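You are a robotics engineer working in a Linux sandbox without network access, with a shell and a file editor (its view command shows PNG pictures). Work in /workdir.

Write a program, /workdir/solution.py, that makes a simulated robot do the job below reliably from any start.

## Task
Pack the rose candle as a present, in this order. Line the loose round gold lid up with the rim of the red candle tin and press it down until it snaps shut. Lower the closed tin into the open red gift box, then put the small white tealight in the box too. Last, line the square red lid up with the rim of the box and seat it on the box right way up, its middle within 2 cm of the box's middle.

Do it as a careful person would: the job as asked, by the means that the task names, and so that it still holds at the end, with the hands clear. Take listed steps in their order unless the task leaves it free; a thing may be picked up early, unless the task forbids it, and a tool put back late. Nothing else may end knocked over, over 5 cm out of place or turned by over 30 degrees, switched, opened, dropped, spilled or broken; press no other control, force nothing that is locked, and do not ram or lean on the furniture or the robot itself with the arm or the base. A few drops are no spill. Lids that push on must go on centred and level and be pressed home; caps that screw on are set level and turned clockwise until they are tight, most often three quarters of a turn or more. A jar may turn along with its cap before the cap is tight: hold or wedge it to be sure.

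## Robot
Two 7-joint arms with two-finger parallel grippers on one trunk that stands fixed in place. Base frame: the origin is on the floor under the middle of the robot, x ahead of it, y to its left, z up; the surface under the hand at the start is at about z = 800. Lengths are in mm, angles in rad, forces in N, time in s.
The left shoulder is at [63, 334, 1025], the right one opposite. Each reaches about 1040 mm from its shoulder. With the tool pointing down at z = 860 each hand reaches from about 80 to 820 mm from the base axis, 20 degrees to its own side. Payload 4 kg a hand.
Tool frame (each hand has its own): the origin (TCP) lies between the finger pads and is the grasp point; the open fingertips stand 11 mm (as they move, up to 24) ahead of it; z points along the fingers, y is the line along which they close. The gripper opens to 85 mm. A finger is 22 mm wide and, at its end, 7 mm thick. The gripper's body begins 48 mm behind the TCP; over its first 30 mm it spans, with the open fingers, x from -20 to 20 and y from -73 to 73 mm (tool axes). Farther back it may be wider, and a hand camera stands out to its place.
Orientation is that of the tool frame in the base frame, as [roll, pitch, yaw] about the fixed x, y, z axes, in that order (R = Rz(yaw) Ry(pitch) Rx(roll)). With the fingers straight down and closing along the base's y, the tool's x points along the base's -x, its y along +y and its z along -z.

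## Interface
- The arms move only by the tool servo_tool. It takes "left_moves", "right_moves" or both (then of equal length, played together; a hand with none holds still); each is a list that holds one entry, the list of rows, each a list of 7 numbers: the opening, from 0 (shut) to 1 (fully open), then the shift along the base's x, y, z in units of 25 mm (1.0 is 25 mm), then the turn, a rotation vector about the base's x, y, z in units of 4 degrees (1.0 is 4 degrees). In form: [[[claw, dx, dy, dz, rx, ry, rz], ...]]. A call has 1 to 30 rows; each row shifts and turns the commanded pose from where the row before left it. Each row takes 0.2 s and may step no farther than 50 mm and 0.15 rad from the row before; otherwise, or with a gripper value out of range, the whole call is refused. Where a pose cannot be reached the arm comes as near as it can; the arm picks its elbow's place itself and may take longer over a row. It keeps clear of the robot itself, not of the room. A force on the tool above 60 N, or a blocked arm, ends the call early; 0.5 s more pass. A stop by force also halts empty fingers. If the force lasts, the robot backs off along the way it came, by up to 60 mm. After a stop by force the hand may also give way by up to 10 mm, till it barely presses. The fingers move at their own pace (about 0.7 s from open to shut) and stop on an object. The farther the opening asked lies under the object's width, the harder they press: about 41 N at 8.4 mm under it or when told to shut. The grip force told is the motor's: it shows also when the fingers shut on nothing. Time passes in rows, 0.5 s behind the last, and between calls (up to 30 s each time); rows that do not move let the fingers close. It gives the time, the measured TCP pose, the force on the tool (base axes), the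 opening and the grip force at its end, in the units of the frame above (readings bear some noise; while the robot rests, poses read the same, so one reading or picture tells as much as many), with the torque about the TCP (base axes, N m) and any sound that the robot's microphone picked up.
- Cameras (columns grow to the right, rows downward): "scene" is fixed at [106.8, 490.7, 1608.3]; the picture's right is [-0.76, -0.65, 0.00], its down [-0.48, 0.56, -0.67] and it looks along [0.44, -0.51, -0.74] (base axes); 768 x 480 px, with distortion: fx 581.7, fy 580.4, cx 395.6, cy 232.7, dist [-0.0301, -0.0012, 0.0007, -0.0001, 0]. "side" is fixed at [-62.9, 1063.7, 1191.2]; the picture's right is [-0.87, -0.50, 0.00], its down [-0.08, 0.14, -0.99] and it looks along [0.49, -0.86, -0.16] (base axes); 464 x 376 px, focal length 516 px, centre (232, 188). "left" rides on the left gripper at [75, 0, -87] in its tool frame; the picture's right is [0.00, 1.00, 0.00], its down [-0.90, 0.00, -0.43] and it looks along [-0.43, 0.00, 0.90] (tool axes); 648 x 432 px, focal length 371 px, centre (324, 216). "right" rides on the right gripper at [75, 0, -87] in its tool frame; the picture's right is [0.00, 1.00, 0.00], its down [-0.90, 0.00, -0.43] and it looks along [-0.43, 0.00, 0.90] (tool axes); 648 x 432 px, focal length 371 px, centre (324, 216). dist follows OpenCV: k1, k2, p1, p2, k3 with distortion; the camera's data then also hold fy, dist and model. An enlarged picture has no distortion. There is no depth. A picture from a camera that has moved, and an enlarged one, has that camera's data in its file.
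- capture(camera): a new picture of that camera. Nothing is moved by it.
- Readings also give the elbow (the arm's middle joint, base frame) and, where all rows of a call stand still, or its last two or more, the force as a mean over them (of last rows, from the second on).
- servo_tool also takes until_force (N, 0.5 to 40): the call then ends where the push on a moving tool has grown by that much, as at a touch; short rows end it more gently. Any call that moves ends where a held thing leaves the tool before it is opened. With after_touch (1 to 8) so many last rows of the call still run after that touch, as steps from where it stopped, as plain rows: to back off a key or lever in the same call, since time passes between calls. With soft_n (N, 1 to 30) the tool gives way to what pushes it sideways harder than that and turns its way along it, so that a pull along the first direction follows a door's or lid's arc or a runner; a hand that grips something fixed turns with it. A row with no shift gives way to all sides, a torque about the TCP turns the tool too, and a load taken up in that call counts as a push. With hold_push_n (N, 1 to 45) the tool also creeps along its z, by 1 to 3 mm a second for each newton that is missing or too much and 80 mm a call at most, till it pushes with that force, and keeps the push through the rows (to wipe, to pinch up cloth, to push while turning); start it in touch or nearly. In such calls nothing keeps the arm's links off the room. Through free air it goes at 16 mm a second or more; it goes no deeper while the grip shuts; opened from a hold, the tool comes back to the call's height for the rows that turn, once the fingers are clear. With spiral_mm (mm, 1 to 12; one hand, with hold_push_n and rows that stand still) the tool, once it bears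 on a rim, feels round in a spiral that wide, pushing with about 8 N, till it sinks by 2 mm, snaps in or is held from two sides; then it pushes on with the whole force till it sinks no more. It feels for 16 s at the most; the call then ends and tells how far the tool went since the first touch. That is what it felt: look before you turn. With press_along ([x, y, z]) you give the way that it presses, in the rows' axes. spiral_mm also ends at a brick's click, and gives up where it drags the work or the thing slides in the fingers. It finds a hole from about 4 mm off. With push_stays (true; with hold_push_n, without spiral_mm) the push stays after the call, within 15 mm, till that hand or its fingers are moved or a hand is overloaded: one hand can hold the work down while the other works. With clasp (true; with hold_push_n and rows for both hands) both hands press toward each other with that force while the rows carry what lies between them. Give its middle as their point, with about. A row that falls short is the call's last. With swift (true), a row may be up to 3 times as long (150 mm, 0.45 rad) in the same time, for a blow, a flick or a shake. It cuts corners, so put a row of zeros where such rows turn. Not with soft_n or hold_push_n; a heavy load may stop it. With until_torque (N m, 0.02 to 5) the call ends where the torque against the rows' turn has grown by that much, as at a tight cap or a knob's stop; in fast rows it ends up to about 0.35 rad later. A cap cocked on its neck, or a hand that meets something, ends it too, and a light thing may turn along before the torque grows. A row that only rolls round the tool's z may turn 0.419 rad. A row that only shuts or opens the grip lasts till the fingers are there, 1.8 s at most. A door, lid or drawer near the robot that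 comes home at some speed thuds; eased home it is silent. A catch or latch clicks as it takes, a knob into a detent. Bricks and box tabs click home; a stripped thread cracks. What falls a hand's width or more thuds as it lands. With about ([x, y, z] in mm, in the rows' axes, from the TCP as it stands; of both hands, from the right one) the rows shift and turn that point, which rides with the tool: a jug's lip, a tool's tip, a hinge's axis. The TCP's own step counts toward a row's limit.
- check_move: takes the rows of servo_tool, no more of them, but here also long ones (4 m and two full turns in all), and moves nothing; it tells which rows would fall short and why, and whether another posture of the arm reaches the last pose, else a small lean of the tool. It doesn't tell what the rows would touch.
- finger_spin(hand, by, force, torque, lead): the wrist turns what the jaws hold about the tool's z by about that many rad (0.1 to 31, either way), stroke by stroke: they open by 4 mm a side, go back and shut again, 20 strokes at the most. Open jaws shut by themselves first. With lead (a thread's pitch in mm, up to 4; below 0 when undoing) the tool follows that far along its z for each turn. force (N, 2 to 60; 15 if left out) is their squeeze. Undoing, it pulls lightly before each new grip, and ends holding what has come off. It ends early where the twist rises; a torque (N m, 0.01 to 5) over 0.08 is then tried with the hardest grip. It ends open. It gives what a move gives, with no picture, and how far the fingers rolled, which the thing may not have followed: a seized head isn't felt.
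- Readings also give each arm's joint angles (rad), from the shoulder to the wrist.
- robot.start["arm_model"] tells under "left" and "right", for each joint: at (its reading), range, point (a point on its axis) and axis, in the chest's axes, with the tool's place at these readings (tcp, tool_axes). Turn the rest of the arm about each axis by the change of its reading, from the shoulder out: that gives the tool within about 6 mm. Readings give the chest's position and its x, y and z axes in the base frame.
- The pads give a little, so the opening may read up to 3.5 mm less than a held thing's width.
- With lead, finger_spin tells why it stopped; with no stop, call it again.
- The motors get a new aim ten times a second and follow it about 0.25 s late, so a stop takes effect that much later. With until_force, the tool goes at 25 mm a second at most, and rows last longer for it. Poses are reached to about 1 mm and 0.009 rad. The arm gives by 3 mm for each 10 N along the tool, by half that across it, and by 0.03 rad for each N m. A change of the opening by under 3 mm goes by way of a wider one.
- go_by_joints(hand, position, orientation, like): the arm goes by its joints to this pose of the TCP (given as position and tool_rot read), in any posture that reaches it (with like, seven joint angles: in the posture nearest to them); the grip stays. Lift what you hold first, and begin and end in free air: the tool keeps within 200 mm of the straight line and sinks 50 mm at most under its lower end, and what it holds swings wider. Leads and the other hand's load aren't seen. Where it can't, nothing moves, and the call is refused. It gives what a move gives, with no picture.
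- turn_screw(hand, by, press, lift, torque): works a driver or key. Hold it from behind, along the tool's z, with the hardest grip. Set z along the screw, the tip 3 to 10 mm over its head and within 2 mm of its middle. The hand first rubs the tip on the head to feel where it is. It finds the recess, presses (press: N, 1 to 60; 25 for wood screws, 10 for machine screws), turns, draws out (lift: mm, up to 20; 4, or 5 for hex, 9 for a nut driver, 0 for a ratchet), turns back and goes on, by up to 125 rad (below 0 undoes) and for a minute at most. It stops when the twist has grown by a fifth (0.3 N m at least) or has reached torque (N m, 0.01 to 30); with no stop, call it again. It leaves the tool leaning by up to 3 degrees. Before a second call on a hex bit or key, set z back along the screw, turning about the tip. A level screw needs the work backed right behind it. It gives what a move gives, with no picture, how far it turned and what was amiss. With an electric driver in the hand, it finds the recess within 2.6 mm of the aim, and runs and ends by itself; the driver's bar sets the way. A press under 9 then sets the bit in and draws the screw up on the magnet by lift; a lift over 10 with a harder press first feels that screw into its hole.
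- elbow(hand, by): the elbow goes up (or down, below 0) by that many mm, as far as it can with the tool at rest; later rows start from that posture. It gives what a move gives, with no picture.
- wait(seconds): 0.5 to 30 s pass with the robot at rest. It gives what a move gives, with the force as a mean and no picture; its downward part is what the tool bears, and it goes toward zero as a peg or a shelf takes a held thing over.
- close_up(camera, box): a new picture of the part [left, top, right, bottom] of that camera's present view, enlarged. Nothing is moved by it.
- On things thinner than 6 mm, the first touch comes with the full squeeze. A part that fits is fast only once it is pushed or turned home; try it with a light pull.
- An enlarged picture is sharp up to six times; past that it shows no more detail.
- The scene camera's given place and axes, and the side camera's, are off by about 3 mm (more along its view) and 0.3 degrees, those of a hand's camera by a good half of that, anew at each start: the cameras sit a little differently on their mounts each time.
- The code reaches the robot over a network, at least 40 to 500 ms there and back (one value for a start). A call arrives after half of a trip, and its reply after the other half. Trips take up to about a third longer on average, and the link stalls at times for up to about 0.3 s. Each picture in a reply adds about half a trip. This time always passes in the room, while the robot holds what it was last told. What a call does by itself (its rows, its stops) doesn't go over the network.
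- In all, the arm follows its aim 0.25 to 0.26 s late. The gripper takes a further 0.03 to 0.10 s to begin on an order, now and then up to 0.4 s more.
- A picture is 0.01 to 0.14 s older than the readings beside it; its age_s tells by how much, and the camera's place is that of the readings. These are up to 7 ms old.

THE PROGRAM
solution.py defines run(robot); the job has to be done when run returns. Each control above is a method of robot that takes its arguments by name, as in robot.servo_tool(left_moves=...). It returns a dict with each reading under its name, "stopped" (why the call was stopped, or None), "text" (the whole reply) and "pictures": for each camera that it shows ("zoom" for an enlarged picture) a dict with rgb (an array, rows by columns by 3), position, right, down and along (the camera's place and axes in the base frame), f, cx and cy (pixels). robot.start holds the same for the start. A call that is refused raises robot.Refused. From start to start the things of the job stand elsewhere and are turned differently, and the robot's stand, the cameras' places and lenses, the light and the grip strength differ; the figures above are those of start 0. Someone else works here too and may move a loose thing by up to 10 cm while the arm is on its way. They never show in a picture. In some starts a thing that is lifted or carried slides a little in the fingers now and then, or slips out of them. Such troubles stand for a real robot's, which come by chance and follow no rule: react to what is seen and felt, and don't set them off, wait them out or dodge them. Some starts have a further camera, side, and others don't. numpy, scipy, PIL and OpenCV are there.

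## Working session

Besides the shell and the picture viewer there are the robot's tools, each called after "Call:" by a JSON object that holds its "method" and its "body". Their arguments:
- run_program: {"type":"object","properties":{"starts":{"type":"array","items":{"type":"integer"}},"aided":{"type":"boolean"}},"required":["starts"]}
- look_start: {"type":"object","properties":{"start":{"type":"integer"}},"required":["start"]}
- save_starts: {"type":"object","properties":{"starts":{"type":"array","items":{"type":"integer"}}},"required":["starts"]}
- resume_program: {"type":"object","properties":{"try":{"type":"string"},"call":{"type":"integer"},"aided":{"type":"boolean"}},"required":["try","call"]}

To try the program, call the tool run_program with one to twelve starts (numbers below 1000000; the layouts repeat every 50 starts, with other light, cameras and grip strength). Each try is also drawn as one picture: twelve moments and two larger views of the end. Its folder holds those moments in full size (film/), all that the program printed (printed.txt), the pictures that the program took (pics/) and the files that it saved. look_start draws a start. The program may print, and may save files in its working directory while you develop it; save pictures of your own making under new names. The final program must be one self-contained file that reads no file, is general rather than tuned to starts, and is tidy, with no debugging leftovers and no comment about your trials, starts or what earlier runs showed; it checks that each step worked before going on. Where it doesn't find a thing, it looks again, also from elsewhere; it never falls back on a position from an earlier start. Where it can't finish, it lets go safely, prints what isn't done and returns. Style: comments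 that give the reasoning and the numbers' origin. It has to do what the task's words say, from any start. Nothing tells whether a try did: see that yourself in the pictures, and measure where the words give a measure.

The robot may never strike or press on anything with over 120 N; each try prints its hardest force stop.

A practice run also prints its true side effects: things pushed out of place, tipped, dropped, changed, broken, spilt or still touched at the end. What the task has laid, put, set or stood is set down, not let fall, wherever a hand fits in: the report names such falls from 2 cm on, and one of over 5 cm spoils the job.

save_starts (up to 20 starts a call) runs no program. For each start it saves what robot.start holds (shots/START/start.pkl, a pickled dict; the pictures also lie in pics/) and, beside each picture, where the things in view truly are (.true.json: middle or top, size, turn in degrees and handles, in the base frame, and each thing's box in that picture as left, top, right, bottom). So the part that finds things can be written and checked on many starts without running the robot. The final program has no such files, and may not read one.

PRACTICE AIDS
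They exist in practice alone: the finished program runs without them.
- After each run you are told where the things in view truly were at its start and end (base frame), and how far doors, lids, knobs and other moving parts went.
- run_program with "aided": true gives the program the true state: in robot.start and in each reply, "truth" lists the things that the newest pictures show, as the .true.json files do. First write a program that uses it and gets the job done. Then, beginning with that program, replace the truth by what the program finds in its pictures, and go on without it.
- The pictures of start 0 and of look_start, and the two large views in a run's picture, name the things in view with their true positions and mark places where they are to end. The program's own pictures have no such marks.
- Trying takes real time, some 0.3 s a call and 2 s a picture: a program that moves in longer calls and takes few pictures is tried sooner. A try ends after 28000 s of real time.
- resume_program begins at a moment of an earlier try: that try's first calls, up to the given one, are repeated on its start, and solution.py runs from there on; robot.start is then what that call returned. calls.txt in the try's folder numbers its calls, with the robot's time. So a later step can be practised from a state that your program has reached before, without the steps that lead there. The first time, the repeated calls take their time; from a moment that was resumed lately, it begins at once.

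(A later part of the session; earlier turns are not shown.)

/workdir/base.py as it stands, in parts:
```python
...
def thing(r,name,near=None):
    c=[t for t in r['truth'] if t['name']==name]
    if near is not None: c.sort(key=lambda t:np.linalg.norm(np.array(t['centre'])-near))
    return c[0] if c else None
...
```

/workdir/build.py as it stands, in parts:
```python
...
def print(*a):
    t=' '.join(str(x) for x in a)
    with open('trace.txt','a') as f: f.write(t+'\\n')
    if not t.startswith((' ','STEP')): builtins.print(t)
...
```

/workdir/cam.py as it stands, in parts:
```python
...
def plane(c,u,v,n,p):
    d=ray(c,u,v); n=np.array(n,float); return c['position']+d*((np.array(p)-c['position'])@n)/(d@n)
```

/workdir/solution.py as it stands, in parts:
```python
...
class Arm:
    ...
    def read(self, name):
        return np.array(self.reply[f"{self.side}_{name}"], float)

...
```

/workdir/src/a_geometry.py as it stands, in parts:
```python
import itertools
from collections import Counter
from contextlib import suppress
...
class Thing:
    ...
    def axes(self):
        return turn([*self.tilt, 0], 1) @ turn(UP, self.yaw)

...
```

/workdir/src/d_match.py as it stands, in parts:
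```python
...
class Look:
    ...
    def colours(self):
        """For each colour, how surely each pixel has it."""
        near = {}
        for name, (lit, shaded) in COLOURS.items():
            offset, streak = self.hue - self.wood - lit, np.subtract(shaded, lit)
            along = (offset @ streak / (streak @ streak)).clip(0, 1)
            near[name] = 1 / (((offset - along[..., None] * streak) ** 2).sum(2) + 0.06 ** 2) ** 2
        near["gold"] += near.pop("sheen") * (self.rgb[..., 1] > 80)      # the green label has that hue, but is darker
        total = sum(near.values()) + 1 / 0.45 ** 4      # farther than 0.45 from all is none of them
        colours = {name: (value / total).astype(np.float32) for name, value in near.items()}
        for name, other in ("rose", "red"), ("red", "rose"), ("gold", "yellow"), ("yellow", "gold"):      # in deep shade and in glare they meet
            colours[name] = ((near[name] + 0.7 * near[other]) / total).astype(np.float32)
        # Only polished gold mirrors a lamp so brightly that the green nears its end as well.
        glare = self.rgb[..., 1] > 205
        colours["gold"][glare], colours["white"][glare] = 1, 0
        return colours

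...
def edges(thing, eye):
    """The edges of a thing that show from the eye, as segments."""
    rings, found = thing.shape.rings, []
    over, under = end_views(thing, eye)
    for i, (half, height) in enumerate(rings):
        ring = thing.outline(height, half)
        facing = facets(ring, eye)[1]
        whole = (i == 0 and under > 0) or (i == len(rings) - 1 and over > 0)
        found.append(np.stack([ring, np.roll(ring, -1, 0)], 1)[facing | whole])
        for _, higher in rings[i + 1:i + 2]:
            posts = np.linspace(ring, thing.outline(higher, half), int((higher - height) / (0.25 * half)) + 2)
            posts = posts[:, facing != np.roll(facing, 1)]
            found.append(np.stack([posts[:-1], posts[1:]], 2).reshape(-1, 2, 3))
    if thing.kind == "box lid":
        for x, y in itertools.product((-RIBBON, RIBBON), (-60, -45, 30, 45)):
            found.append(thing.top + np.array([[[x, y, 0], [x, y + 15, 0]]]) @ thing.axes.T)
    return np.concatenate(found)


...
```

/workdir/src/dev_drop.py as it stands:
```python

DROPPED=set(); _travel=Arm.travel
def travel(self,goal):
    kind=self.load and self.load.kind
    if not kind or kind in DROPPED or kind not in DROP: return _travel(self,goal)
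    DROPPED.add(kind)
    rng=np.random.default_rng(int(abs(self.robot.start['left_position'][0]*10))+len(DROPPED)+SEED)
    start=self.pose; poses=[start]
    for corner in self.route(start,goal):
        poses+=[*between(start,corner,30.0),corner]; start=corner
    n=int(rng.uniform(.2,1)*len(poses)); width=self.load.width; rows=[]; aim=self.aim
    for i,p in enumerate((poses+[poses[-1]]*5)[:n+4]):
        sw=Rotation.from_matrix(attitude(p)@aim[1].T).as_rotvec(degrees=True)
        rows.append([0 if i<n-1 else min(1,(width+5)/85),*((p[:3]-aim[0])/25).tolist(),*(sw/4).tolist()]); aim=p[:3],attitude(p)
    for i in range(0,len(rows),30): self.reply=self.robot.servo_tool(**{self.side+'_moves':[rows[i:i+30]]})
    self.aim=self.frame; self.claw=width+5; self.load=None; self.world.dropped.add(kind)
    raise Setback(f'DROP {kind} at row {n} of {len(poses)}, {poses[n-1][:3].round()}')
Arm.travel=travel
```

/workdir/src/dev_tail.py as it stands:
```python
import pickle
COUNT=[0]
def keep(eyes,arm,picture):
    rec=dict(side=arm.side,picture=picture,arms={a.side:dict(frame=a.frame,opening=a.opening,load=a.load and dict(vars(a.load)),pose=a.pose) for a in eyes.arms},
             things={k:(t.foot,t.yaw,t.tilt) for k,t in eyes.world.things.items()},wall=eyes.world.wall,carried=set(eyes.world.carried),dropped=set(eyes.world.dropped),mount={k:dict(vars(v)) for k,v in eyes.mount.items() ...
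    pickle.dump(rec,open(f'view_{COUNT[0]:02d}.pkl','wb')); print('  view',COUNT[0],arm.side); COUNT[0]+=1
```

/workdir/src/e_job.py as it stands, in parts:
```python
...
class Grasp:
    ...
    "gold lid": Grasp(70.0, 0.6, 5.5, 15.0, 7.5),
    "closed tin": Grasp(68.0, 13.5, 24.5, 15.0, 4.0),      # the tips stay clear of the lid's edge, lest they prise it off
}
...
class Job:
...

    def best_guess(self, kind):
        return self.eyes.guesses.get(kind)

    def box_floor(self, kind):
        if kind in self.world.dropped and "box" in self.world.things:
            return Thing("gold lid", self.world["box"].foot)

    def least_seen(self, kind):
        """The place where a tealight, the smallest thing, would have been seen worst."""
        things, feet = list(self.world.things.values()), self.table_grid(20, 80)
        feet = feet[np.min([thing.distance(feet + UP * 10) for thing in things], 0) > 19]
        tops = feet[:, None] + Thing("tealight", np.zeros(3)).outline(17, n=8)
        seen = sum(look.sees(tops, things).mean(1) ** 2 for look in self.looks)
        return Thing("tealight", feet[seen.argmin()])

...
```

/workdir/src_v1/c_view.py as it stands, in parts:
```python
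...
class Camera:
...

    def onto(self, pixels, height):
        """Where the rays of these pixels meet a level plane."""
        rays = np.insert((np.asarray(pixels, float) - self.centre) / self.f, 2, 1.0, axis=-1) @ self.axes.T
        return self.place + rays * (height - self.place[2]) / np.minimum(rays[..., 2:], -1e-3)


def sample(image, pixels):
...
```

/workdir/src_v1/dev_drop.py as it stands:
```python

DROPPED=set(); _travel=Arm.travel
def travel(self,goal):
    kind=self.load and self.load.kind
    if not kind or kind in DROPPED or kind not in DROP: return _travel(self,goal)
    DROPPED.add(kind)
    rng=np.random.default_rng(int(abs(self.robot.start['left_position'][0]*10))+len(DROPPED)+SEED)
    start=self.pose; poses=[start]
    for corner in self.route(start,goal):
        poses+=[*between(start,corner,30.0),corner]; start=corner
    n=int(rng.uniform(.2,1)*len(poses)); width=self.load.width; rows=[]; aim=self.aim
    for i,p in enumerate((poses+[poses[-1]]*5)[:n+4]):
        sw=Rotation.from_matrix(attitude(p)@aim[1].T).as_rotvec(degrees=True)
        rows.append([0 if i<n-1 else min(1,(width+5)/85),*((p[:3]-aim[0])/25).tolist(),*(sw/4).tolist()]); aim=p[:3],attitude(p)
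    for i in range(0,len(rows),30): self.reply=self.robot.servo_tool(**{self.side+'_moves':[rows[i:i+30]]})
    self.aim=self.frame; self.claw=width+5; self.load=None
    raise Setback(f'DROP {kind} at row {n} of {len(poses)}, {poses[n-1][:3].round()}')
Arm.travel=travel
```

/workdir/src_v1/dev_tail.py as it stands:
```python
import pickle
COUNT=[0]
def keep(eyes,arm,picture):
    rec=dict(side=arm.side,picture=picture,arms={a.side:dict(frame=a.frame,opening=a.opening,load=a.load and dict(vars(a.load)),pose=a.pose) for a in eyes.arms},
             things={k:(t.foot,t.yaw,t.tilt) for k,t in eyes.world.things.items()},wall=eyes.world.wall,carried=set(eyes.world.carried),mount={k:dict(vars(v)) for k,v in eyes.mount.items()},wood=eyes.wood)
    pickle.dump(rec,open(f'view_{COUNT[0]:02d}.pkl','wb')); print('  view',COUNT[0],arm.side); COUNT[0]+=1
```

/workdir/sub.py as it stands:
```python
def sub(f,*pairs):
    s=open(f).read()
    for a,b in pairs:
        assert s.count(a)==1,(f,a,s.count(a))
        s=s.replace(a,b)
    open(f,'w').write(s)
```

```bash
cd /workdir && cat sub.py && grep -n "onto(" src/*.py | grep -v turn_onto; python3 - <<'EOF'
from sub import sub
doc='''"""Pack the rose candle as a present.

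The hands' cameras find each thing by its colours and then lay its known edges on the picture; the
fixed cameras are too coarse for lids that fit within a millimetre. A model of the hand, the arm's
limits, the wall and its shelf picks the hand, the grip and the way. Each thing is looked at again
just before it is gripped, and again in the hand before it is put in place.

    1. The gold lid is hooked over the tin's rim, then pressed until it is heard to snap.
    2. The closed tin is lowered into the box till it is felt to stand.
    3. The tealight is set down in the box, on the tin.
    4. The box lid is hooked over the box's rim while the other hand watches.

A check that fails raises a Setback: what is held is put down, the table is looked over anew, and
the job goes on from what is found. Lengths are in mm, angles in degrees, forces in N.
"""
'''
sub('src/a_geometry.py',('import itertools\nfrom collections',doc+'import itertools\nfrom collections'))
sub('src/c_view.py',('''
    def onto(self, pixels, height):
        """Where the rays of these pixels meet a level plane."""
        rays = np.insert((np.asarray(pixels, float) - self.centre) / self.f, 2, 1.0, axis=-1) @ self.axes.T
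        return self.place + rays * (height - self.place[2]) / np.minimum(rays[..., 2:], -1e-3)
''',''))
sub('src/d_match.py',
('''        for name, other in ("rose", "red"), ("red", "rose"), ("gold", "yellow"), ("yellow", "gold"):      # in deep shade and in glare they meet
''','''        # In deep shade and in glare these pairs meet, so each counts for the other in part.
        for name, other in ("rose", "red"), ("red", "rose"), ("gold", "yellow"), ("yellow", "gold"):
'''),
('''    if thing.kind == "box lid":
        top = thing.top + np.array([*itertools.product((-58, -42, -24, 24, 42, 58), (-56, -28, 28, 56), [0])]) @ thing.axes.T
''','''    if thing.kind == "box lid":      # its red is sampled clear of the ribbon and the bow
        plain = itertools.product((-58, -42, -24, 24, 42, 58), (-56, -28, 28, 56), [0])
        top = thing.top + np.array([*plain]) @ thing.axes.T
'''))
sub('src/e_job.py',
('''Grasp(68.0, 13.5, 24.5, 15.0, 4.0),      # the tips stay clear of the lid's edge, lest they prise it off''',
 '''Grasp(68.0, 13.5, 24.5, 15.0, 4.0),      # clear of the lid's edge, lest the tips prise it off'''),
('''    def best_guess(self, kind):
''','''    def best_guess(self, kind):
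        """Where something like a missing thing was seen, too poorly to be believed."""
'''),
('''    def box_floor(self, kind):
''','''    def box_floor(self, kind):
        """What has slipped out of the hand may lie behind the box's walls; a flat disc stands for the floor."""
'''),
('''    def least_seen(self, kind):
        """The place where a tealight, the smallest thing, would have been seen worst."""''','''    def least_seen(self, _kind):
        """The place where a tealight, the smallest thing of any kind, would have been seen worst."""'''),
)
EOF
python3 build.py final && awk 'length>120{print FILENAME": "FNR": "length}' solution.py; python3 -m pyflakes solution.py 2>&1 | head; grep -n "print\|DEV\|truth\|open(" solution.py
```

```text
def sub(f,*pairs):
    s=open(f).read()
    for a,b in pairs:
        assert s.count(a)==1,(f,a,s.count(a))
        s=s.replace(a,b)
    open(f,'w').write(s)
src/c_view.py:30:    def onto(self, pixels, height):
python3.13: No module named pyflakes
1615:                print(f"Setback: {setback}.")
1632:                print(f"Setback: {setback}.")
1637:        print(f"Not done: {undone}." if undone else "The present is packed.")
```

```bash
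cd /workdir && python3 - <<'EOF'
import ast,re,collections
s=open('solution.py').read()
t=ast.parse(s)
defs=[]
for n in ast.walk(t):
    if isinstance(n,(ast.FunctionDef,ast.ClassDef)): defs.append(n.name)
for n in t.body:
    if isinstance(n,ast.Assign):
        for x in n.targets:
            for y in ast.walk(x):
                if isinstance(y,ast.Name): defs.append(y.id)
    if isinstance(n,(ast.Import,ast.ImportFrom)):
        defs+= [a.asname or a.name for a in n.names]
c=collections.Counter(re.findall(r'\w+',s))
print([d for d in defs if c[d]<2])
# unused locals / args
for n in ast.walk(t):
    if isinstance(n,ast.FunctionDef):
        st=[y.id for y in ast.walk(n) if isinstance(y,ast.Name) and isinstance(y.ctx,ast.Store)]+[a.arg for a in n.args.args]
        ld={y.id for y in ast.walk(n) if isinstance(y,ast.Name) and isinstance(y.ctx,ast.Load)}
        u=[x for x in st if x not in ld and not x.startswith('_') and x!='self']
        if u: print(n.name,u)
EOF
python3 build.py
```

```text
['__getitem__']
```

Call:
{"method": "run_program", "body": {"starts": [110,112,113,114,115,116,117,118,119]}}

```text
start 110: the program ran to its end; ended at 294 s after 135 calls; force stops 0; side effects: none; picture: runs/025_start110/film.png
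truly, at the start (base frame, mm): rose tin candle middle [707.0, 342.0, 823.0], turned -99.0 degrees; gift box middle [579.0, -52.0, 848.0], turned -7.0 degrees; tealight middle [428.0, -86.0, 808.0], turned 137.0 degrees; box lid middle [619.0, -298.0, 826.0], turned -47.0 degrees; tin lid middle [440.0, 230.0, 805.0], turned -90.0 degrees; vanilla tin candle middle [510.0, 130.0, 823.0], turned -90.0 degrees; tin lid middle [550.0, 330.0, 844.0], turned -90.0 degrees; sage tin candle middle [550.0, 330.0, 823.0], turned -90.0 degrees; jar candle middle [678.0, 210.0, 1405.0], turned -90.0 degrees; glass storage jar middle [678.0, 30.0, 1442.0], turned -90.0 degrees; taper candle middle [469.0, 490.0, 809.0], turned 5.0 degrees; pillar candle middle [678.0, 390.0, 1419.0], turned -90.0 degrees
truly, at the end (base frame, mm): rose tin candle middle [599.0, -37.0, 827.0], turned -98.0 degrees; gift box middle [584.0, -48.0, 848.0], turned -8.0 degrees; tealight middle [601.0, -38.0, 862.0], turned 142.0 degrees; box lid middle [585.0, -48.0, 897.0], turned -8.0 degrees; taper candle middle [469.0, 490.0, 809.0], turned 5.0 degrees; taper candle middle [529.0, 490.0, 809.0], turned 5.0 degrees; tin lid middle [550.0, 330.0, 844.0], turned -90.0 degrees; sage tin candle middle [550.0, 330.0, 823.0], turned -90.0 degrees
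truly, parts that move: top sideboard drawer slides from 0 (shut) to 308 (open) mm: 0 at the start, 0 to 0 on the way, 0 at the end; middle sideboard drawer slides from 0 (shut) to 308 (open) mm: 0 at the start, 0 to 0 on the way, 0 at the end; right sideboard door turns from 0 (shut) to 108 (open) degrees: 0 at the start, 0 to 0 on the way, 0 at the end
The present is packed.

start 112: the program ran to its end; ended at 320 s after 131 calls; force stops 0; side effects: none; picture: runs/025_start112/film.png
truly, at the start (base frame, mm): rose tin candle middle [757.0, 327.0, 823.0], turned 108.0 degrees; gift box middle [626.0, -103.0, 848.0], turned 162.0 degrees; tealight middle [754.0, 52.0, 808.0], turned 148.0 degrees; box lid middle [694.0, -311.0, 826.0], turned 42.0 degrees; taper candle middle [569.0, 490.0, 809.0], turned 5.0 degrees
truly, at the end (base frame, mm): rose tin candle middle [637.0, -113.0, 827.0], turned 88.0 degrees; gift box middle [630.0, -100.0, 848.0], turned 162.0 degrees; tealight middle [638.0, -114.0, 862.0], turned 143.0 degrees; box lid middle [630.0, -99.0, 897.0], turned -18.0 degrees; taper candle middle [569.0, 490.0, 809.0], turned 5.0 degrees
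truly, parts that move: top sideboard drawer slides from 0 (shut) to 308 (open) mm: 0 at the start, 0 to 0 on the way, 0 at the end; middle sideboard drawer slides from 0 (shut) to 308 (open) mm: 0 at the start, 0 to 0 on the way, 0 at the end
The present is packed.

start 113: the program ran to its end; ended at 291 s after 128 calls; force stops 0; side effects: none; picture: runs/025_start113/film.png
truly, at the start (base frame, mm): rose tin candle middle [783.0, 163.0, 823.0], turned 162.0 degrees; gift box middle [633.0, -4.0, 848.0], turned -160.0 degrees; tealight middle [540.0, 207.0, 808.0], turned -97.0 degrees; box lid middle [668.0, -193.0, 826.0], turned 10.0 degrees; tin lid middle [540.0, 330.0, 805.0], turned -90.0 degrees; vanilla tin candle middle [610.0, 230.0, 823.0], turned -90.0 degrees; tin lid middle [650.0, 430.0, 844.0], turned -90.0 degrees; sage tin candle middle [650.0, 430.0, 823.0], turned -90.0 degrees
truly, at the end (base frame, mm): rose tin candle middle [653.0, -14.0, 827.0], turned 140.0 degrees; gift box middle [638.0, -6.0, 848.0], turned -159.0 degrees; tealight middle [652.0, -14.0, 862.0], turned -166.0 degrees; box lid middle [639.0, -6.0, 897.0], turned 21.0 degrees; taper candle middle [569.0, 590.0, 809.0], turned 5.0 degrees
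truly, parts that move: top sideboard drawer slides from 0 (shut) to 308 (open) mm: 0 at the start, 0 to 0 on the way, 0 at the end; middle sideboard drawer slides from 0 (shut) to 308 (open) mm: 0 at the start, 0 to 0 on the way, 0 at the end
The present is packed.

start 114: the program ran to its end; ended at 392 s after 190 calls; force stops 0; side effects: none; picture: runs/025_start114/film.png
truly, at the start (base frame, mm): rose tin candle middle [697.0, 284.0, 823.0], turned 97.0 degrees; gift box middle [532.0, 51.0, 848.0], turned 27.0 degrees; tealight middle [676.0, 109.0, 808.0], turned 11.0 degrees; box lid middle [608.0, -123.0, 826.0], turned 2.0 degrees; tin lid middle [490.0, 330.0, 805.0], turned -90.0 degrees; vanilla tin candle middle [560.0, 230.0, 823.0], turned -90.0 degrees; tin lid middle [600.0, 430.0, 844.0], turned -90.0 degrees; jar candle middle [728.0, 310.0, 1405.0], turned -90.0 degrees; sage tin candle middle [600.0, 430.0, 823.0], turned -90.0 degrees
truly, at the end (base frame, mm): rose tin candle middle [545.0, 43.0, 827.0], turned 100.0 degrees; gift box middle [536.0, 48.0, 848.0], turned 27.0 degrees; tealight middle [545.0, 44.0, 862.0], turned 11.0 degrees; box lid middle [537.0, 47.0, 897.0], turned 27.0 degrees; tin lid middle [600.0, 430.0, 844.0], turned -90.0 degrees; sage tin candle middle [600.0, 430.0, 823.0], turned -90.0 degrees
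truly, parts that move: middle sideboard drawer slides from 0 (shut) to 308 (open) mm: 0 at the start, 0 to 0 on the way, 0 at the end
Setback: the gold lid lay askew or did not snap, and was taken off again.
The present is packed.

start 115: the program ran to its end; ended at 247 s after 123 calls; force stops 0; side effects: none; picture: runs/025_start115/film.png
truly, at the start (base frame, mm): rose tin candle middle [627.0, 215.0, 823.0], turned 36.0 degrees; gift box middle [466.0, 42.0, 848.0], turned 145.0 degrees; tealight middle [422.0, 206.0, 808.0], turned 162.0 degrees; box lid middle [537.0, -235.0, 826.0], turned 12.0 degrees; jar candle middle [678.0, 260.0, 1405.0], turned -90.0 degrees; tin lid middle [440.0, 280.0, 805.0], turned -90.0 degrees; tin lid middle [550.0, 380.0, 844.0], turned -90.0 degrees; vanilla tin candle middle [510.0, 180.0, 823.0], turned -90.0 degrees; pillar candle middle [678.0, 440.0, 1419.0], turned -90.0 degrees; sage tin candle middle [550.0, 380.0, 823.0], turned -90.0 degrees; glass storage jar middle [678.0, 80.0, 1442.0], turned -90.0 degrees
truly, at the end (base frame, mm): rose tin candle middle [469.0, 51.0, 827.0], turned 67.0 degrees; gift box middle [471.0, 44.0, 848.0], turned 145.0 degrees; tealight middle [470.0, 53.0, 862.0], turned 102.0 degrees; box lid middle [471.0, 44.0, 897.0], turned 55.0 degrees; tin lid middle [550.0, 380.0, 844.0], turned -90.0 degrees; sage tin candle middle [550.0, 380.0, 823.0], turned -90.0 degrees
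truly, parts that move: top sideboard drawer slides from 0 (shut) to 308 (open) mm: 0 at the start, 0 to 0 on the way, 0 at the end; middle sideboard drawer slides from 0 (shut) to 308 (open) mm: 0 at the start, 0 to 0 on the way, 0 at the end
The present is packed.

start 116: the program ran to its end; ended at 289 s after 128 calls; force stops 0; side effects: none; picture: runs/025_start116/film.png
truly, at the start (base frame, mm): rose tin candle middle [664.0, 473.0, 823.0], turned 10.0 degrees; gift box middle [670.0, -31.0, 848.0], turned -23.0 degrees; tealight middle [715.0, 145.0, 808.0], turned 4.0 degrees; box lid middle [664.0, -248.0, 826.0], turned 156.0 degrees; vanilla tin candle middle [560.0, 180.0, 823.0], turned -90.0 degrees; tin lid middle [490.0, 280.0, 805.0], turned -90.0 degrees
truly, at the end (base frame, mm): rose tin candle middle [682.0, -52.0, 827.0], turned 9.0 degrees; gift box middle [674.0, -31.0, 848.0], turned -24.0 degrees; box lid middle [675.0, -31.0, 897.0], turned 156.0 degrees; taper candle middle [519.0, 540.0, 809.0], turned 5.0 degrees; taper candle middle [579.0, 540.0, 809.0], turned 5.0 degrees; tin lid middle [600.0, 380.0, 844.0], turned -90.0 degrees; sage tin candle middle [600.0, 380.0, 823.0], turned -90.0 degrees
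truly, parts that move: top sideboard drawer slides from 0 (shut) to 308 (open) mm: 0 at the start, 0 to 0 on the way, 0 at the end; middle sideboard drawer slides from 0 (shut) to 308 (open) mm: 0 at the start, 0 to 0 on the way, 0 at the end
The present is packed.

start 117: the program ran to its end; ended at 366 s after 162 calls; force stops 0; side effects: none; picture: runs/025_start117/film.png
truly, at the start (base frame, mm): rose tin candle middle [727.0, 428.0, 823.0], turned -142.0 degrees; gift box middle [484.0, 39.0, 848.0], turned 89.0 degrees; tealight middle [521.0, 139.0, 808.0], turned -178.0 degrees; box lid middle [577.0, -151.0, 826.0], turned -74.0 degrees; tin lid middle [440.0, 330.0, 805.0], turned -90.0 degrees; vanilla tin candle middle [510.0, 230.0, 823.0], turned -90.0 degrees; tin lid middle [550.0, 430.0, 844.0], turned -90.0 degrees; sage tin candle middle [550.0, 430.0, 823.0], turned -90.0 degrees
truly, at the end (base frame, mm): rose tin candle middle [495.0, 50.0, 827.0], turned -105.0 degrees; gift box middle [489.0, 43.0, 848.0], turned 89.0 degrees; box lid middle [489.0, 44.0, 897.0], turned -91.0 degrees; taper candle middle [469.0, 590.0, 809.0], turned 5.0 degrees; tin lid middle [550.0, 430.0, 844.0], turned -90.0 degrees; taper candle middle [529.0, 590.0, 809.0], turned 5.0 degrees; sage tin candle middle [550.0, 430.0, 823.0], turned -90.0 degrees
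truly, parts that move: top sideboard drawer slides from 0 (shut) to 308 (open) mm: 0 at the start, 0 to 0 on the way, 0 at the end; middle sideboard drawer slides from 0 (shut) to 308 (open) mm: 0 at the start, 0 to 0 on the way, 0 at the end
Setback: the closed tin slipped out of the fingers.
The present is packed.

start 118: the program ran to its end; ended at 301 s after 129 calls; force stops 0; side effects: none; picture: runs/025_start118/film.png
truly, at the start (base frame, mm): rose tin candle middle [643.0, 546.0, 823.0], turned 179.0 degrees; gift box middle [563.0, 76.0, 848.0], turned 64.0 degrees; tealight middle [638.0, 225.0, 808.0], turned -103.0 degrees; box lid middle [536.0, -139.0, 826.0], turned 36.0 degrees; vanilla tin candle middle [560.0, 230.0, 823.0], turned -90.0 degrees; tin lid middle [490.0, 330.0, 805.0], turned -90.0 degrees; jar candle middle [728.0, 310.0, 1405.0], turned -90.0 degrees; tin lid middle [600.0, 430.0, 844.0], turned -90.0 degrees
truly, at the end (base frame, mm): rose tin candle middle [580.0, 79.0, 827.0], turned 178.0 degrees; gift box middle [571.0, 76.0, 848.0], turned 64.0 degrees; box lid middle [572.0, 77.0, 897.0], turned -26.0 degrees; taper candle middle [519.0, 590.0, 809.0], turned 5.0 degrees; tin lid middle [600.0, 430.0, 844.0], turned -90.0 degrees; taper candle middle [579.0, 590.0, 809.0], turned 5.0 degrees; sage tin candle middle [600.0, 430.0, 823.0], turned -90.0 degrees
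truly, parts that move: top sideboard drawer slides from 0 (shut) to 308 (open) mm: 0 at the start, 0 to 0 on the way, 0 at the end; middle sideboard drawer slides from 0 (shut) to 308 (open) mm: 0 at the start, 0 to 0 on the way, 0 at the end; right sideboard door turns from 0 (shut) to 108 (open) degrees: 0 at the start, 0 to 0 on the way, 0 at the end
The present is packed.

start 119: the program ran to its end; ended at 318 s after 124 calls; force stops 0; side effects: none; picture: runs/025_start119/film.png
truly, at the start (base frame, mm): rose tin candle middle [706.0, 367.0, 823.0], turned 41.0 degrees; gift box middle [656.0, -122.0, 848.0], turned 76.0 degrees; tealight middle [620.0, 205.0, 808.0], turned -166.0 degrees; box lid middle [587.0, -343.0, 826.0], turned 3.0 degrees; tin lid middle [490.0, 230.0, 805.0], turned -90.0 degrees; vanilla tin candle middle [560.0, 130.0, 823.0], turned -90.0 degrees; jar candle middle [728.0, 210.0, 1405.0], turned -90.0 degrees; tin lid middle [600.0, 330.0, 844.0], turned -90.0 degrees; sage tin candle middle [600.0, 330.0, 823.0], turned -90.0 degrees; pillar candle middle [728.0, 390.0, 1419.0], turned -90.0 degrees
truly, at the end (base frame, mm): rose tin candle middle [671.0, -141.0, 827.0], turned 40.0 degrees; gift box middle [659.0, -120.0, 848.0], turned 76.0 degrees; tealight middle [671.0, -140.0, 862.0], turned -146.0 degrees; box lid middle [659.0, -120.0, 897.0], turned -14.0 degrees; taper candle middle [519.0, 490.0, 809.0], turned 5.0 degrees; taper candle middle [579.0, 490.0, 809.0], turned 5.0 degrees
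truly, parts that move: top sideboard drawer slides from 0 (shut) to 308 (open) mm: 0 at the start, 0 to 0 on the way, 0 at the end; middle sideboard drawer slides from 0 (shut) to 308 (open) mm: 0 at the start, 0 to 0 on the way, 0 at the end
The present is packed.
```

```bash
cd /workdir && cat tr.py; grep -n "hook\|press\|Setback\|heard\|MISSED\|set aside\|in hand\|STEP" runs/025_start114/trace.txt | cut -c1-260; echo; grep -n "hook\|press:\|Setback\|heard\|MISSED\|set \|in hand\|STEP" runs/025_start117/trace.txt | cut -c1-260
```

```text
import sys,re
t=open(f'runs/{sys.argv[1]}/trace.txt').read()
t=re.sub(r'np\.float64\(([^)]*)\)',r'\1',t); t=t.replace('array(','').replace(', [0., 0.]))','').replace('])',']')
t=re.sub(r'\[ +','[',t); t=re.sub(r'(?<=\S)  +',' ',t)
L=t.split('\n'); a,b=int(sys.argv[2]),int(sys.argv[3])
for i,l in list(enumerate(L))[a:b]:
    if len(sys.argv)>4 or not l.startswith('    '): print(i,l[:175])
31:STEP close_tin
49:  in hand gold lid foot change [-0.3 -0.2 -0.2] lean 0.7 twist -0.0 tilt [-0.2 -0.4] sharp 0.53 suits 0.66
55:  hook: met True low side under rim 8.2 of 5.5
60:  hook: sunk 3.8 moved [ 2.4 -0.2 -3.8]
70:  press: proud 4.9
91:  set aside gold lid [485. 335. 819.  80. -10.] short 4.5
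94:Setback: the gold lid lay askew or did not snap, and was taken off again.
121:STEP close_tin
139:  in hand gold lid foot change [-0.1 -0.2 -0.3] lean 0.3 twist 0.0 tilt [-0.8  0.2] sharp 0.51 suits 0.72
145:  hook: met True low side under rim 4.4 of 5.5
150:  hook: sunk 6.1 moved [ 5.2 -3.3 -6.1]
160:  press: proud 1.0
161:    l t226 [712.8 278.8 874.  140.4 -10.1] err[ 1.3  0.3 -1.7] F[-6.0, 1.4, 20.2] op0.0 q [ 0.2  0.9  0.5  1.1 -0.5  1.1  1. ] {'hold_push_n': 40, 'press_along': [0, 0, -1]}  {'heard': 'snap'}
163:STEP put_tin_in_box
181:  in hand closed tin foot change [ 0.1  0.  -0.2] lean -0.5 twist -0.0 tilt [0.  0.3] sharp 0.50 suits 0.65
196:STEP put_tealight_in_box
214:  in hand tealight foot change [ 1.1 -0.  -2. ] lean -0.0 twist 0.0 tilt [-0.1  0.1] sharp 0.47 suits 0.54
228:STEP put_lid_on_box
250:  in hand box lid foot change [-1.6 -1.9 -0.5] lean -2.0 twist -0.5 tilt [0.  2.5] sharp 0.50 suits 0.63
256:  hook: met True low side under rim 10.6 of 10.2
261:  hook: sunk 25.7 moved [  5.4  -2.  -25.7]

32:STEP close_tin
50:  in hand gold lid foot change [-0.5  0.2 -0. ] lean 0.3 twist 0.0 tilt [0.4 0.2] sharp 0.52 suits 0.84
56:  hook: met True low side under rim 7.5 of 5.5
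61:  hook: sunk 6.8 moved [ 5.1  4.3 -6.8]
71:  press: proud 1.0
72:    l t111 [734.7 432.6 874.8  30.   22.1] err[ 0.7  0.2 -1.8] F[-5.4, -0.9, 19.2] op0.0 q [-0.2  0.8 -0.3  1.3  0.6  0.8  2.3] {'hold_push_n': 40, 'press_along': [0, 0, -1]}  {'heard': 'snap'}
74:STEP put_tin_in_box
91:Setback: the closed tin slipped out of the fingers.
116:STEP put_tin_in_box
134:  in hand closed tin foot change [-0.1 -0.1 -0.1] lean -0.5 twist 0.0 tilt [-0.   0.4] sharp 0.54 suits 0.70
143:  set down: met True short 1.0
150:STEP put_tealight_in_box
168:  in hand tealight foot change [ 1.3  0.3 -1.2] lean -0.0 twist 0.0 tilt [0.1 0.5] sharp 0.40 suits 0.55
175:  set down: met True short 2.4
182:STEP put_lid_on_box
204:  in hand box lid foot change [8.8 1.6 4.6] lean 11.0 twist 0.4 tilt [11.  -0.3] sharp 0.39 suits 0.66
209:  in hand box lid foot change [ 2.5 -1.9  1.5] lean 3.5 twist 0.3 tilt [ 3.8 -1.5] sharp 0.43 suits 0.71
214:  in hand box lid foot change [-0.4  0.   0. ] lean -0.4 twist -0.7 tilt [-0.1 -2.5] sharp 0.45 suits 0.72
220:  hook: met True low side under rim 12.8 of 10.2
225:  hook: sunk 28.8 moved [  2.6   5.1 -28.8]
```

View /workdir/runs/025_start117/film.png

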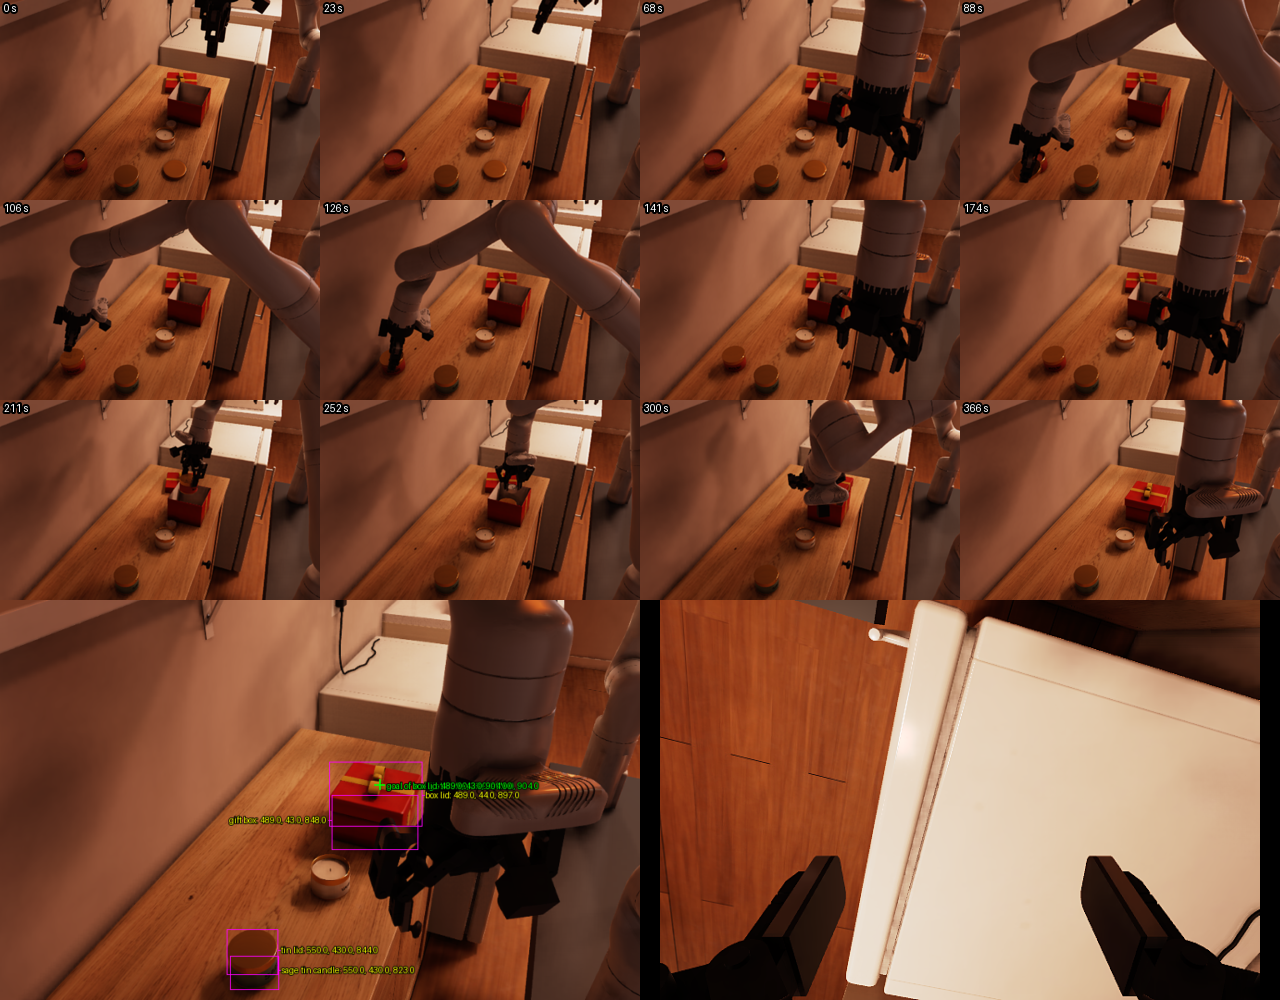

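```bash
cd /workdir && python3 build.py final && python3 -c "import ast;ast.parse(open('solution.py').read())" && md5sum solution.py && cp solution.py /tmp/final_a.py
```

```text
a567189393deae6c3c79b197f7fba0e0  solution.py
```

Call:
{"method": "run_program", "body": {"starts": [20,21,22,23,24,25,26,27,28,29]}}

```text
start 20: the program ran to its end; ended at 276 s after 124 calls; force stops 0; side effects: none; picture: runs/026_start20/film.png
truly, at the start (base frame, mm): rose tin candle middle [704.0, 307.0, 823.0], turned -75.0 degrees; gift box middle [647.0, 19.0, 848.0], turned -86.0 degrees; tealight middle [452.0, 35.0, 808.0], turned -102.0 degrees; box lid middle [623.0, -204.0, 826.0], turned 30.0 degrees; tin lid middle [490.0, 330.0, 805.0], turned -90.0 degrees; vanilla tin candle middle [560.0, 230.0, 823.0], turned -90.0 degrees; jar candle middle [728.0, 310.0, 1405.0], turned -90.0 degrees; tin lid middle [600.0, 430.0, 844.0], turned -90.0 degrees; sage tin candle middle [600.0, 430.0, 823.0], turned -90.0 degrees
truly, at the end (base frame, mm): rose tin candle middle [662.0, 6.0, 827.0], turned -72.0 degrees; gift box middle [648.0, 17.0, 848.0], turned -85.0 degrees; tealight middle [662.0, 6.0, 862.0], turned -40.0 degrees; box lid middle [649.0, 17.0, 897.0], turned 5.0 degrees; taper candle middle [519.0, 590.0, 809.0], turned 5.0 degrees; tin lid middle [600.0, 430.0, 844.0], turned -90.0 degrees; taper candle middle [579.0, 590.0, 809.0], turned 5.0 degrees; sage tin candle middle [600.0, 430.0, 823.0], turned -90.0 degrees
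truly, parts that move: top sideboard drawer slides from 0 (shut) to 308 (open) mm: 0 at the start, 0 to 0 on the way, 0 at the end; middle sideboard drawer slides from 0 (shut) to 308 (open) mm: 0 at the start, 0 to 0 on the way, 0 at the end; right sideboard door turns from 0 (shut) to 108 (open) degrees: 0 at the start, 0 to 0 on the way, 0 at the end
The present is packed.

start 21: the program ran to its end; ended at 279 s after 129 calls; force stops 0; side effects: none; picture: runs/026_start21/film.png
truly, at the start (base frame, mm): rose tin candle middle [690.0, 24.0, 823.0], turned 121.0 degrees; gift box middle [551.0, -3.0, 848.0], turned 93.0 degrees; tealight middle [470.0, -155.0, 808.0], turned 89.0 degrees; box lid middle [519.0, -287.0, 826.0], turned 48.0 degrees; vanilla tin candle middle [560.0, 130.0, 823.0], turned -90.0 degrees; tin lid middle [490.0, 230.0, 805.0], turned -90.0 degrees; tin lid middle [600.0, 330.0, 844.0], turned -90.0 degrees; sage tin candle middle [600.0, 330.0, 823.0], turned -90.0 degrees; glass storage jar middle [728.0, 30.0, 1442.0], turned -90.0 degrees
truly, at the end (base frame, mm): rose tin candle middle [559.0, -5.0, 827.0], turned 107.0 degrees; gift box middle [552.0, 0.0, 848.0], turned 89.0 degrees; tealight middle [560.0, -7.0, 862.0], turned 86.0 degrees; box lid middle [552.0, 0.0, 897.0], turned -1.0 degrees; taper candle middle [519.0, 490.0, 809.0], turned 5.0 degrees; taper candle middle [579.0, 490.0, 809.0], turned 5.0 degrees
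truly, parts that move: top sideboard drawer slides from 0 (shut) to 308 (open) mm: 0 at the start, 0 to 0 on the way, 0 at the end; right sideboard door turns from 0 (shut) to 108 (open) degrees: 0 at the start, 0 to 0 on the way, 0 at the end
The present is packed.

start 22: the program ran to its end; ended at 377 s after 154 calls; force stops 0; side effects: none; picture: runs/026_start22/film.png
truly, at the start (base frame, mm): rose tin candle middle [855.0, 381.0, 823.0], turned -154.0 degrees; gift box middle [630.0, 11.0, 848.0], turned 56.0 degrees; tealight middle [755.0, 213.0, 808.0], turned -45.0 degrees; box lid middle [657.0, -221.0, 826.0], turned 4.0 degrees; tin lid middle [540.0, 330.0, 805.0], turned -90.0 degrees; vanilla tin candle middle [610.0, 230.0, 823.0], turned -90.0 degrees
truly, at the end (base frame, mm): rose tin candle middle [637.0, -11.0, 827.0], turned 135.0 degrees; gift box middle [634.0, 11.0, 848.0], turned 55.0 degrees; tealight middle [638.0, -11.0, 862.0], turned -50.0 degrees; box lid middle [634.0, 12.0, 897.0], turned -34.0 degrees; taper candle middle [569.0, 590.0, 809.0], turned 5.0 degrees
truly, parts that move: top sideboard drawer slides from 0 (shut) to 308 (open) mm: 0 at the start, 0 to 0 on the way, 0 at the end
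Setback: the fingers shut to 0 mm, which is not the tealight's width.
The present is packed.

start 23: the program ran to its end; ended at 293 s after 133 calls; force stops 0; side effects: none; picture: runs/026_start23/film.png
truly, at the start (base frame, mm): rose tin candle middle [683.0, 282.0, 823.0], turned 97.0 degrees; gift box middle [587.0, -60.0, 848.0], turned -28.0 degrees; tealight middle [669.0, 138.0, 808.0], turned 40.0 degrees; box lid middle [603.0, -263.0, 826.0], turned 78.0 degrees; tin lid middle [490.0, 280.0, 805.0], turned -90.0 degrees; vanilla tin candle middle [560.0, 180.0, 823.0], turned -90.0 degrees; tin lid middle [600.0, 380.0, 844.0], turned -90.0 degrees; sage tin candle middle [600.0, 380.0, 823.0], turned -90.0 degrees; jar candle middle [728.0, 260.0, 1405.0], turned -90.0 degrees
truly, at the end (base frame, mm): rose tin candle middle [602.0, -57.0, 827.0], turned 87.0 degrees; gift box middle [592.0, -58.0, 848.0], turned -28.0 degrees; tealight middle [604.0, -57.0, 863.0], turned 37.0 degrees; box lid middle [593.0, -58.0, 897.0], turned 152.0 degrees; taper candle middle [519.0, 540.0, 809.0], turned 5.0 degrees; taper candle middle [579.0, 540.0, 809.0], turned 5.0 degrees; tin lid middle [600.0, 380.0, 844.0], turned -90.0 degrees; sage tin candle middle [600.0, 380.0, 823.0], turned -90.0 degrees
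The present is packed.

start 24: the program ran to its end; ended at 313 s after 124 calls; force stops 0; side effects: none; picture: runs/026_start24/film.png
truly, at the start (base frame, mm): rose tin candle middle [709.0, 401.0, 823.0], turned 154.0 degrees; gift box middle [675.0, 21.0, 848.0], turned -8.0 degrees; tealight middle [661.0, 153.0, 808.0], turned -57.0 degrees; box lid middle [696.0, -172.0, 826.0], turned -4.0 degrees; vanilla tin candle middle [560.0, 180.0, 823.0], turned -90.0 degrees; jar candle middle [728.0, 260.0, 1405.0], turned -90.0 degrees; tin lid middle [490.0, 280.0, 805.0], turned -90.0 degrees; pillar candle middle [728.0, 440.0, 1419.0], turned -90.0 degrees
truly, at the end (base frame, mm): rose tin candle middle [698.0, 39.0, 827.0], turned 133.0 degrees; gift box middle [679.0, 25.0, 848.0], turned -8.0 degrees; tealight middle [699.0, 39.0, 862.0], turned 32.0 degrees; box lid middle [679.0, 26.0, 897.0], turned -8.0 degrees; taper candle middle [519.0, 540.0, 809.0], turned 5.0 degrees; taper candle middle [579.0, 540.0, 809.0], turned 5.0 degrees; tin lid middle [600.0, 380.0, 844.0], turned -90.0 degrees
truly, parts that move: top sideboard drawer slides from 0 (shut) to 308 (open) mm: 0 at the start, 0 to 0 on the way, 0 at the end
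The present is packed.

start 25: the program ran to its end; ended at 298 s after 129 calls; force stops 0; side effects: none; picture: runs/026_start25/film.png
truly, at the start (base frame, mm): rose tin candle middle [448.0, 382.0, 823.0], turned 114.0 degrees; gift box middle [531.0, -20.0, 848.0], turned -123.0 degrees; tealight middle [414.0, 120.0, 808.0], turned -104.0 degrees; box lid middle [590.0, -277.0, 826.0], turned 4.0 degrees; tin lid middle [440.0, 280.0, 805.0], turned -90.0 degrees; vanilla tin candle middle [510.0, 180.0, 823.0], turned -90.0 degrees; tin lid middle [550.0, 380.0, 844.0], turned -90.0 degrees; sage tin candle middle [550.0, 380.0, 823.0], turned -90.0 degrees; glass storage jar middle [678.0, 80.0, 1442.0], turned -90.0 degrees
truly, at the end (base frame, mm): rose tin candle middle [546.0, -16.0, 827.0], turned 6.0 degrees; gift box middle [537.0, -19.0, 848.0], turned -123.0 degrees; tealight middle [548.0, -15.0, 862.0], turned -154.0 degrees; box lid middle [537.0, -19.0, 897.0], turned -33.0 degrees; taper candle middle [469.0, 540.0, 809.0], turned 5.0 degrees; taper candle middle [529.0, 540.0, 809.0], turned 5.0 degrees; tin lid middle [550.0, 380.0, 844.0], turned -90.0 degrees; sage tin candle middle [550.0, 380.0, 823.0], turned -90.0 degrees
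truly, parts that move: top sideboard drawer slides from 0 (shut) to 308 (open) mm: 0 at the start, 0 to 0 on the way, 0 at the end; middle sideboard drawer slides from 0 (shut) to 308 (open) mm: 0 at the start, 0 to 0 on the way, 0 at the end
The present is packed.

start 26: the program ran to its end; ended at 435 s after 140 calls; force stops 0; side effects: none; picture: runs/026_start26/film.png
truly, at the start (base frame, mm): rose tin candle middle [733.0, 314.0, 823.0], turned -72.0 degrees; gift box middle [560.0, 0.0, 848.0], turned -90.0 degrees; tealight middle [669.0, -8.0, 808.0], turned 117.0 degrees; box lid middle [526.0, -204.0, 826.0], turned 10.0 degrees; tin lid middle [490.0, 280.0, 805.0], turned -90.0 degrees; vanilla tin candle middle [560.0, 180.0, 823.0], turned -90.0 degrees; tin lid middle [600.0, 380.0, 844.0], turned -90.0 degrees; sage tin candle middle [600.0, 380.0, 823.0], turned -90.0 degrees
truly, at the end (base frame, mm): rose tin candle middle [572.0, 16.0, 827.0], turned -64.0 degrees; gift box middle [562.0, 6.0, 848.0], turned -91.0 degrees; tealight middle [575.0, 19.0, 862.0], turned 146.0 degrees; box lid middle [563.0, 6.0, 897.0], turned -1.0 degrees; taper candle middle [519.0, 540.0, 809.0], turned 5.0 degrees; taper candle middle [579.0, 540.0, 809.0], turned 5.0 degrees; tin lid middle [600.0, 380.0, 844.0], turned -90.0 degrees
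truly, parts that move: top sideboard drawer slides from 0 (shut) to 308 (open) mm: 0 at the start, 0 to 0 on the way, 0 at the end; middle sideboard drawer slides from 0 (shut) to 308 (open) mm: 0 at the start, 0 to 0 on the way, 0 at the end; right sideboard door turns from 0 (shut) to 108 (open) degrees: 0 at the start, 0 to 0 on the way, 0 at the end
The present is packed.

start 27: the program ran to its end; ended at 296 s after 139 calls; force stops 0; side effects: none; picture: runs/026_start27/film.png
truly, at the start (base frame, mm): rose tin candle middle [652.0, 65.0, 823.0], turned -129.0 degrees; gift box middle [480.0, -32.0, 848.0], turned -17.0 degrees; tealight middle [596.0, 191.0, 808.0], turned -111.0 degrees; box lid middle [608.0, -290.0, 826.0], turned 1.0 degrees; vanilla tin candle middle [510.0, 180.0, 823.0], turned -90.0 degrees; tin lid middle [440.0, 280.0, 805.0], turned -90.0 degrees; tin lid middle [550.0, 380.0, 844.0], turned -90.0 degrees
truly, at the end (base frame, mm): rose tin candle middle [493.0, -25.0, 827.0], turned -129.0 degrees; gift box middle [486.0, -29.0, 848.0], turned -16.0 degrees; tealight middle [491.0, -26.0, 862.0], turned -109.0 degrees; box lid middle [485.0, -28.0, 897.0], turned -16.0 degrees; taper candle middle [469.0, 540.0, 809.0], turned 5.0 degrees; taper candle middle [529.0, 540.0, 809.0], turned 5.0 degrees; tin lid middle [550.0, 380.0, 844.0], turned -90.0 degrees; sage tin candle middle [550.0, 380.0, 823.0], turned -90.0 degrees
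truly, parts that move: top sideboard drawer slides from 0 (shut) to 308 (open) mm: 0 at the start, 0 to 0 on the way, 0 at the end; right sideboard door turns from 0 (shut) to 108 (open) degrees: 0 at the start, 0 to 0 on the way, 0 at the end
The present is packed.

start 28: the program ran to its end; ended at 303 s after 129 calls; force stops 0; side effects: none; picture: runs/026_start28/film.png
truly, at the start (base frame, mm): rose tin candle middle [762.0, 160.0, 823.0], turned -103.0 degrees; gift box middle [519.0, -87.0, 848.0], turned -91.0 degrees; tealight middle [636.0, 99.0, 808.0], turned -19.0 degrees; box lid middle [547.0, -280.0, 826.0], turned -22.0 degrees; tin lid middle [440.0, 230.0, 805.0], turned -90.0 degrees; vanilla tin candle middle [510.0, 130.0, 823.0], turned -90.0 degrees; tin lid middle [550.0, 330.0, 844.0], turned -90.0 degrees; sage tin candle middle [550.0, 330.0, 823.0], turned -90.0 degrees; taper candle middle [469.0, 490.0, 809.0], turned 5.0 degrees
truly, at the end (base frame, mm): rose tin candle middle [539.0, -68.0, 827.0], turned -62.0 degrees; gift box middle [523.0, -84.0, 848.0], turned -91.0 degrees; tealight middle [539.0, -69.0, 862.0], turned -30.0 degrees; box lid middle [523.0, -85.0, 897.0], turned -1.0 degrees; taper candle middle [469.0, 490.0, 809.0], turned 5.0 degrees; taper candle middle [529.0, 490.0, 809.0], turned 5.0 degrees; tin lid middle [550.0, 330.0, 844.0], turned -90.0 degrees; sage tin candle middle [550.0, 330.0, 823.0], turned -90.0 degrees
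truly, parts that move: top sideboard drawer slides from 0 (shut) to 308 (open) mm: 0 at the start, 0 to 0 on the way, 0 at the end
The present is packed.

start 29: the program ran to its end; ended at 277 s after 133 calls; force stops 0; side effects: none; picture: runs/026_start29/film.png
truly, at the start (base frame, mm): rose tin candle middle [755.0, 221.0, 823.0], turned -75.0 degrees; gift box middle [684.0, -35.0, 848.0], turned -67.0 degrees; tealight middle [708.0, 120.0, 808.0], turned 106.0 degrees; box lid middle [598.0, -279.0, 826.0], turned -154.0 degrees; taper candle middle [519.0, 540.0, 809.0], turned 5.0 degrees; vanilla tin candle middle [560.0, 180.0, 823.0], turned -90.0 degrees; taper candle middle [579.0, 540.0, 809.0], turned 5.0 degrees
truly, at the end (base frame, mm): rose tin candle middle [711.0, -47.0, 827.0], turned -35.0 degrees; gift box middle [689.0, -36.0, 848.0], turned -67.0 degrees; tealight middle [711.0, -47.0, 862.0], turned 106.0 degrees; box lid middle [689.0, -36.0, 897.0], turned -157.0 degrees; taper candle middle [519.0, 540.0, 809.0], turned 5.0 degrees; taper candle middle [579.0, 540.0, 809.0], turned 5.0 degrees; tin lid middle [600.0, 380.0, 844.0], turned -90.0 degrees
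truly, parts that move: top sideboard drawer slides from 0 (shut) to 308 (open) mm: 0 at the start, 0 to 0 on the way, 0 at the end; middle sideboard drawer slides from 0 (shut) to 308 (open) mm: 0 at the start, 0 to 0 on the way, 0 at the end
The present is packed.
```

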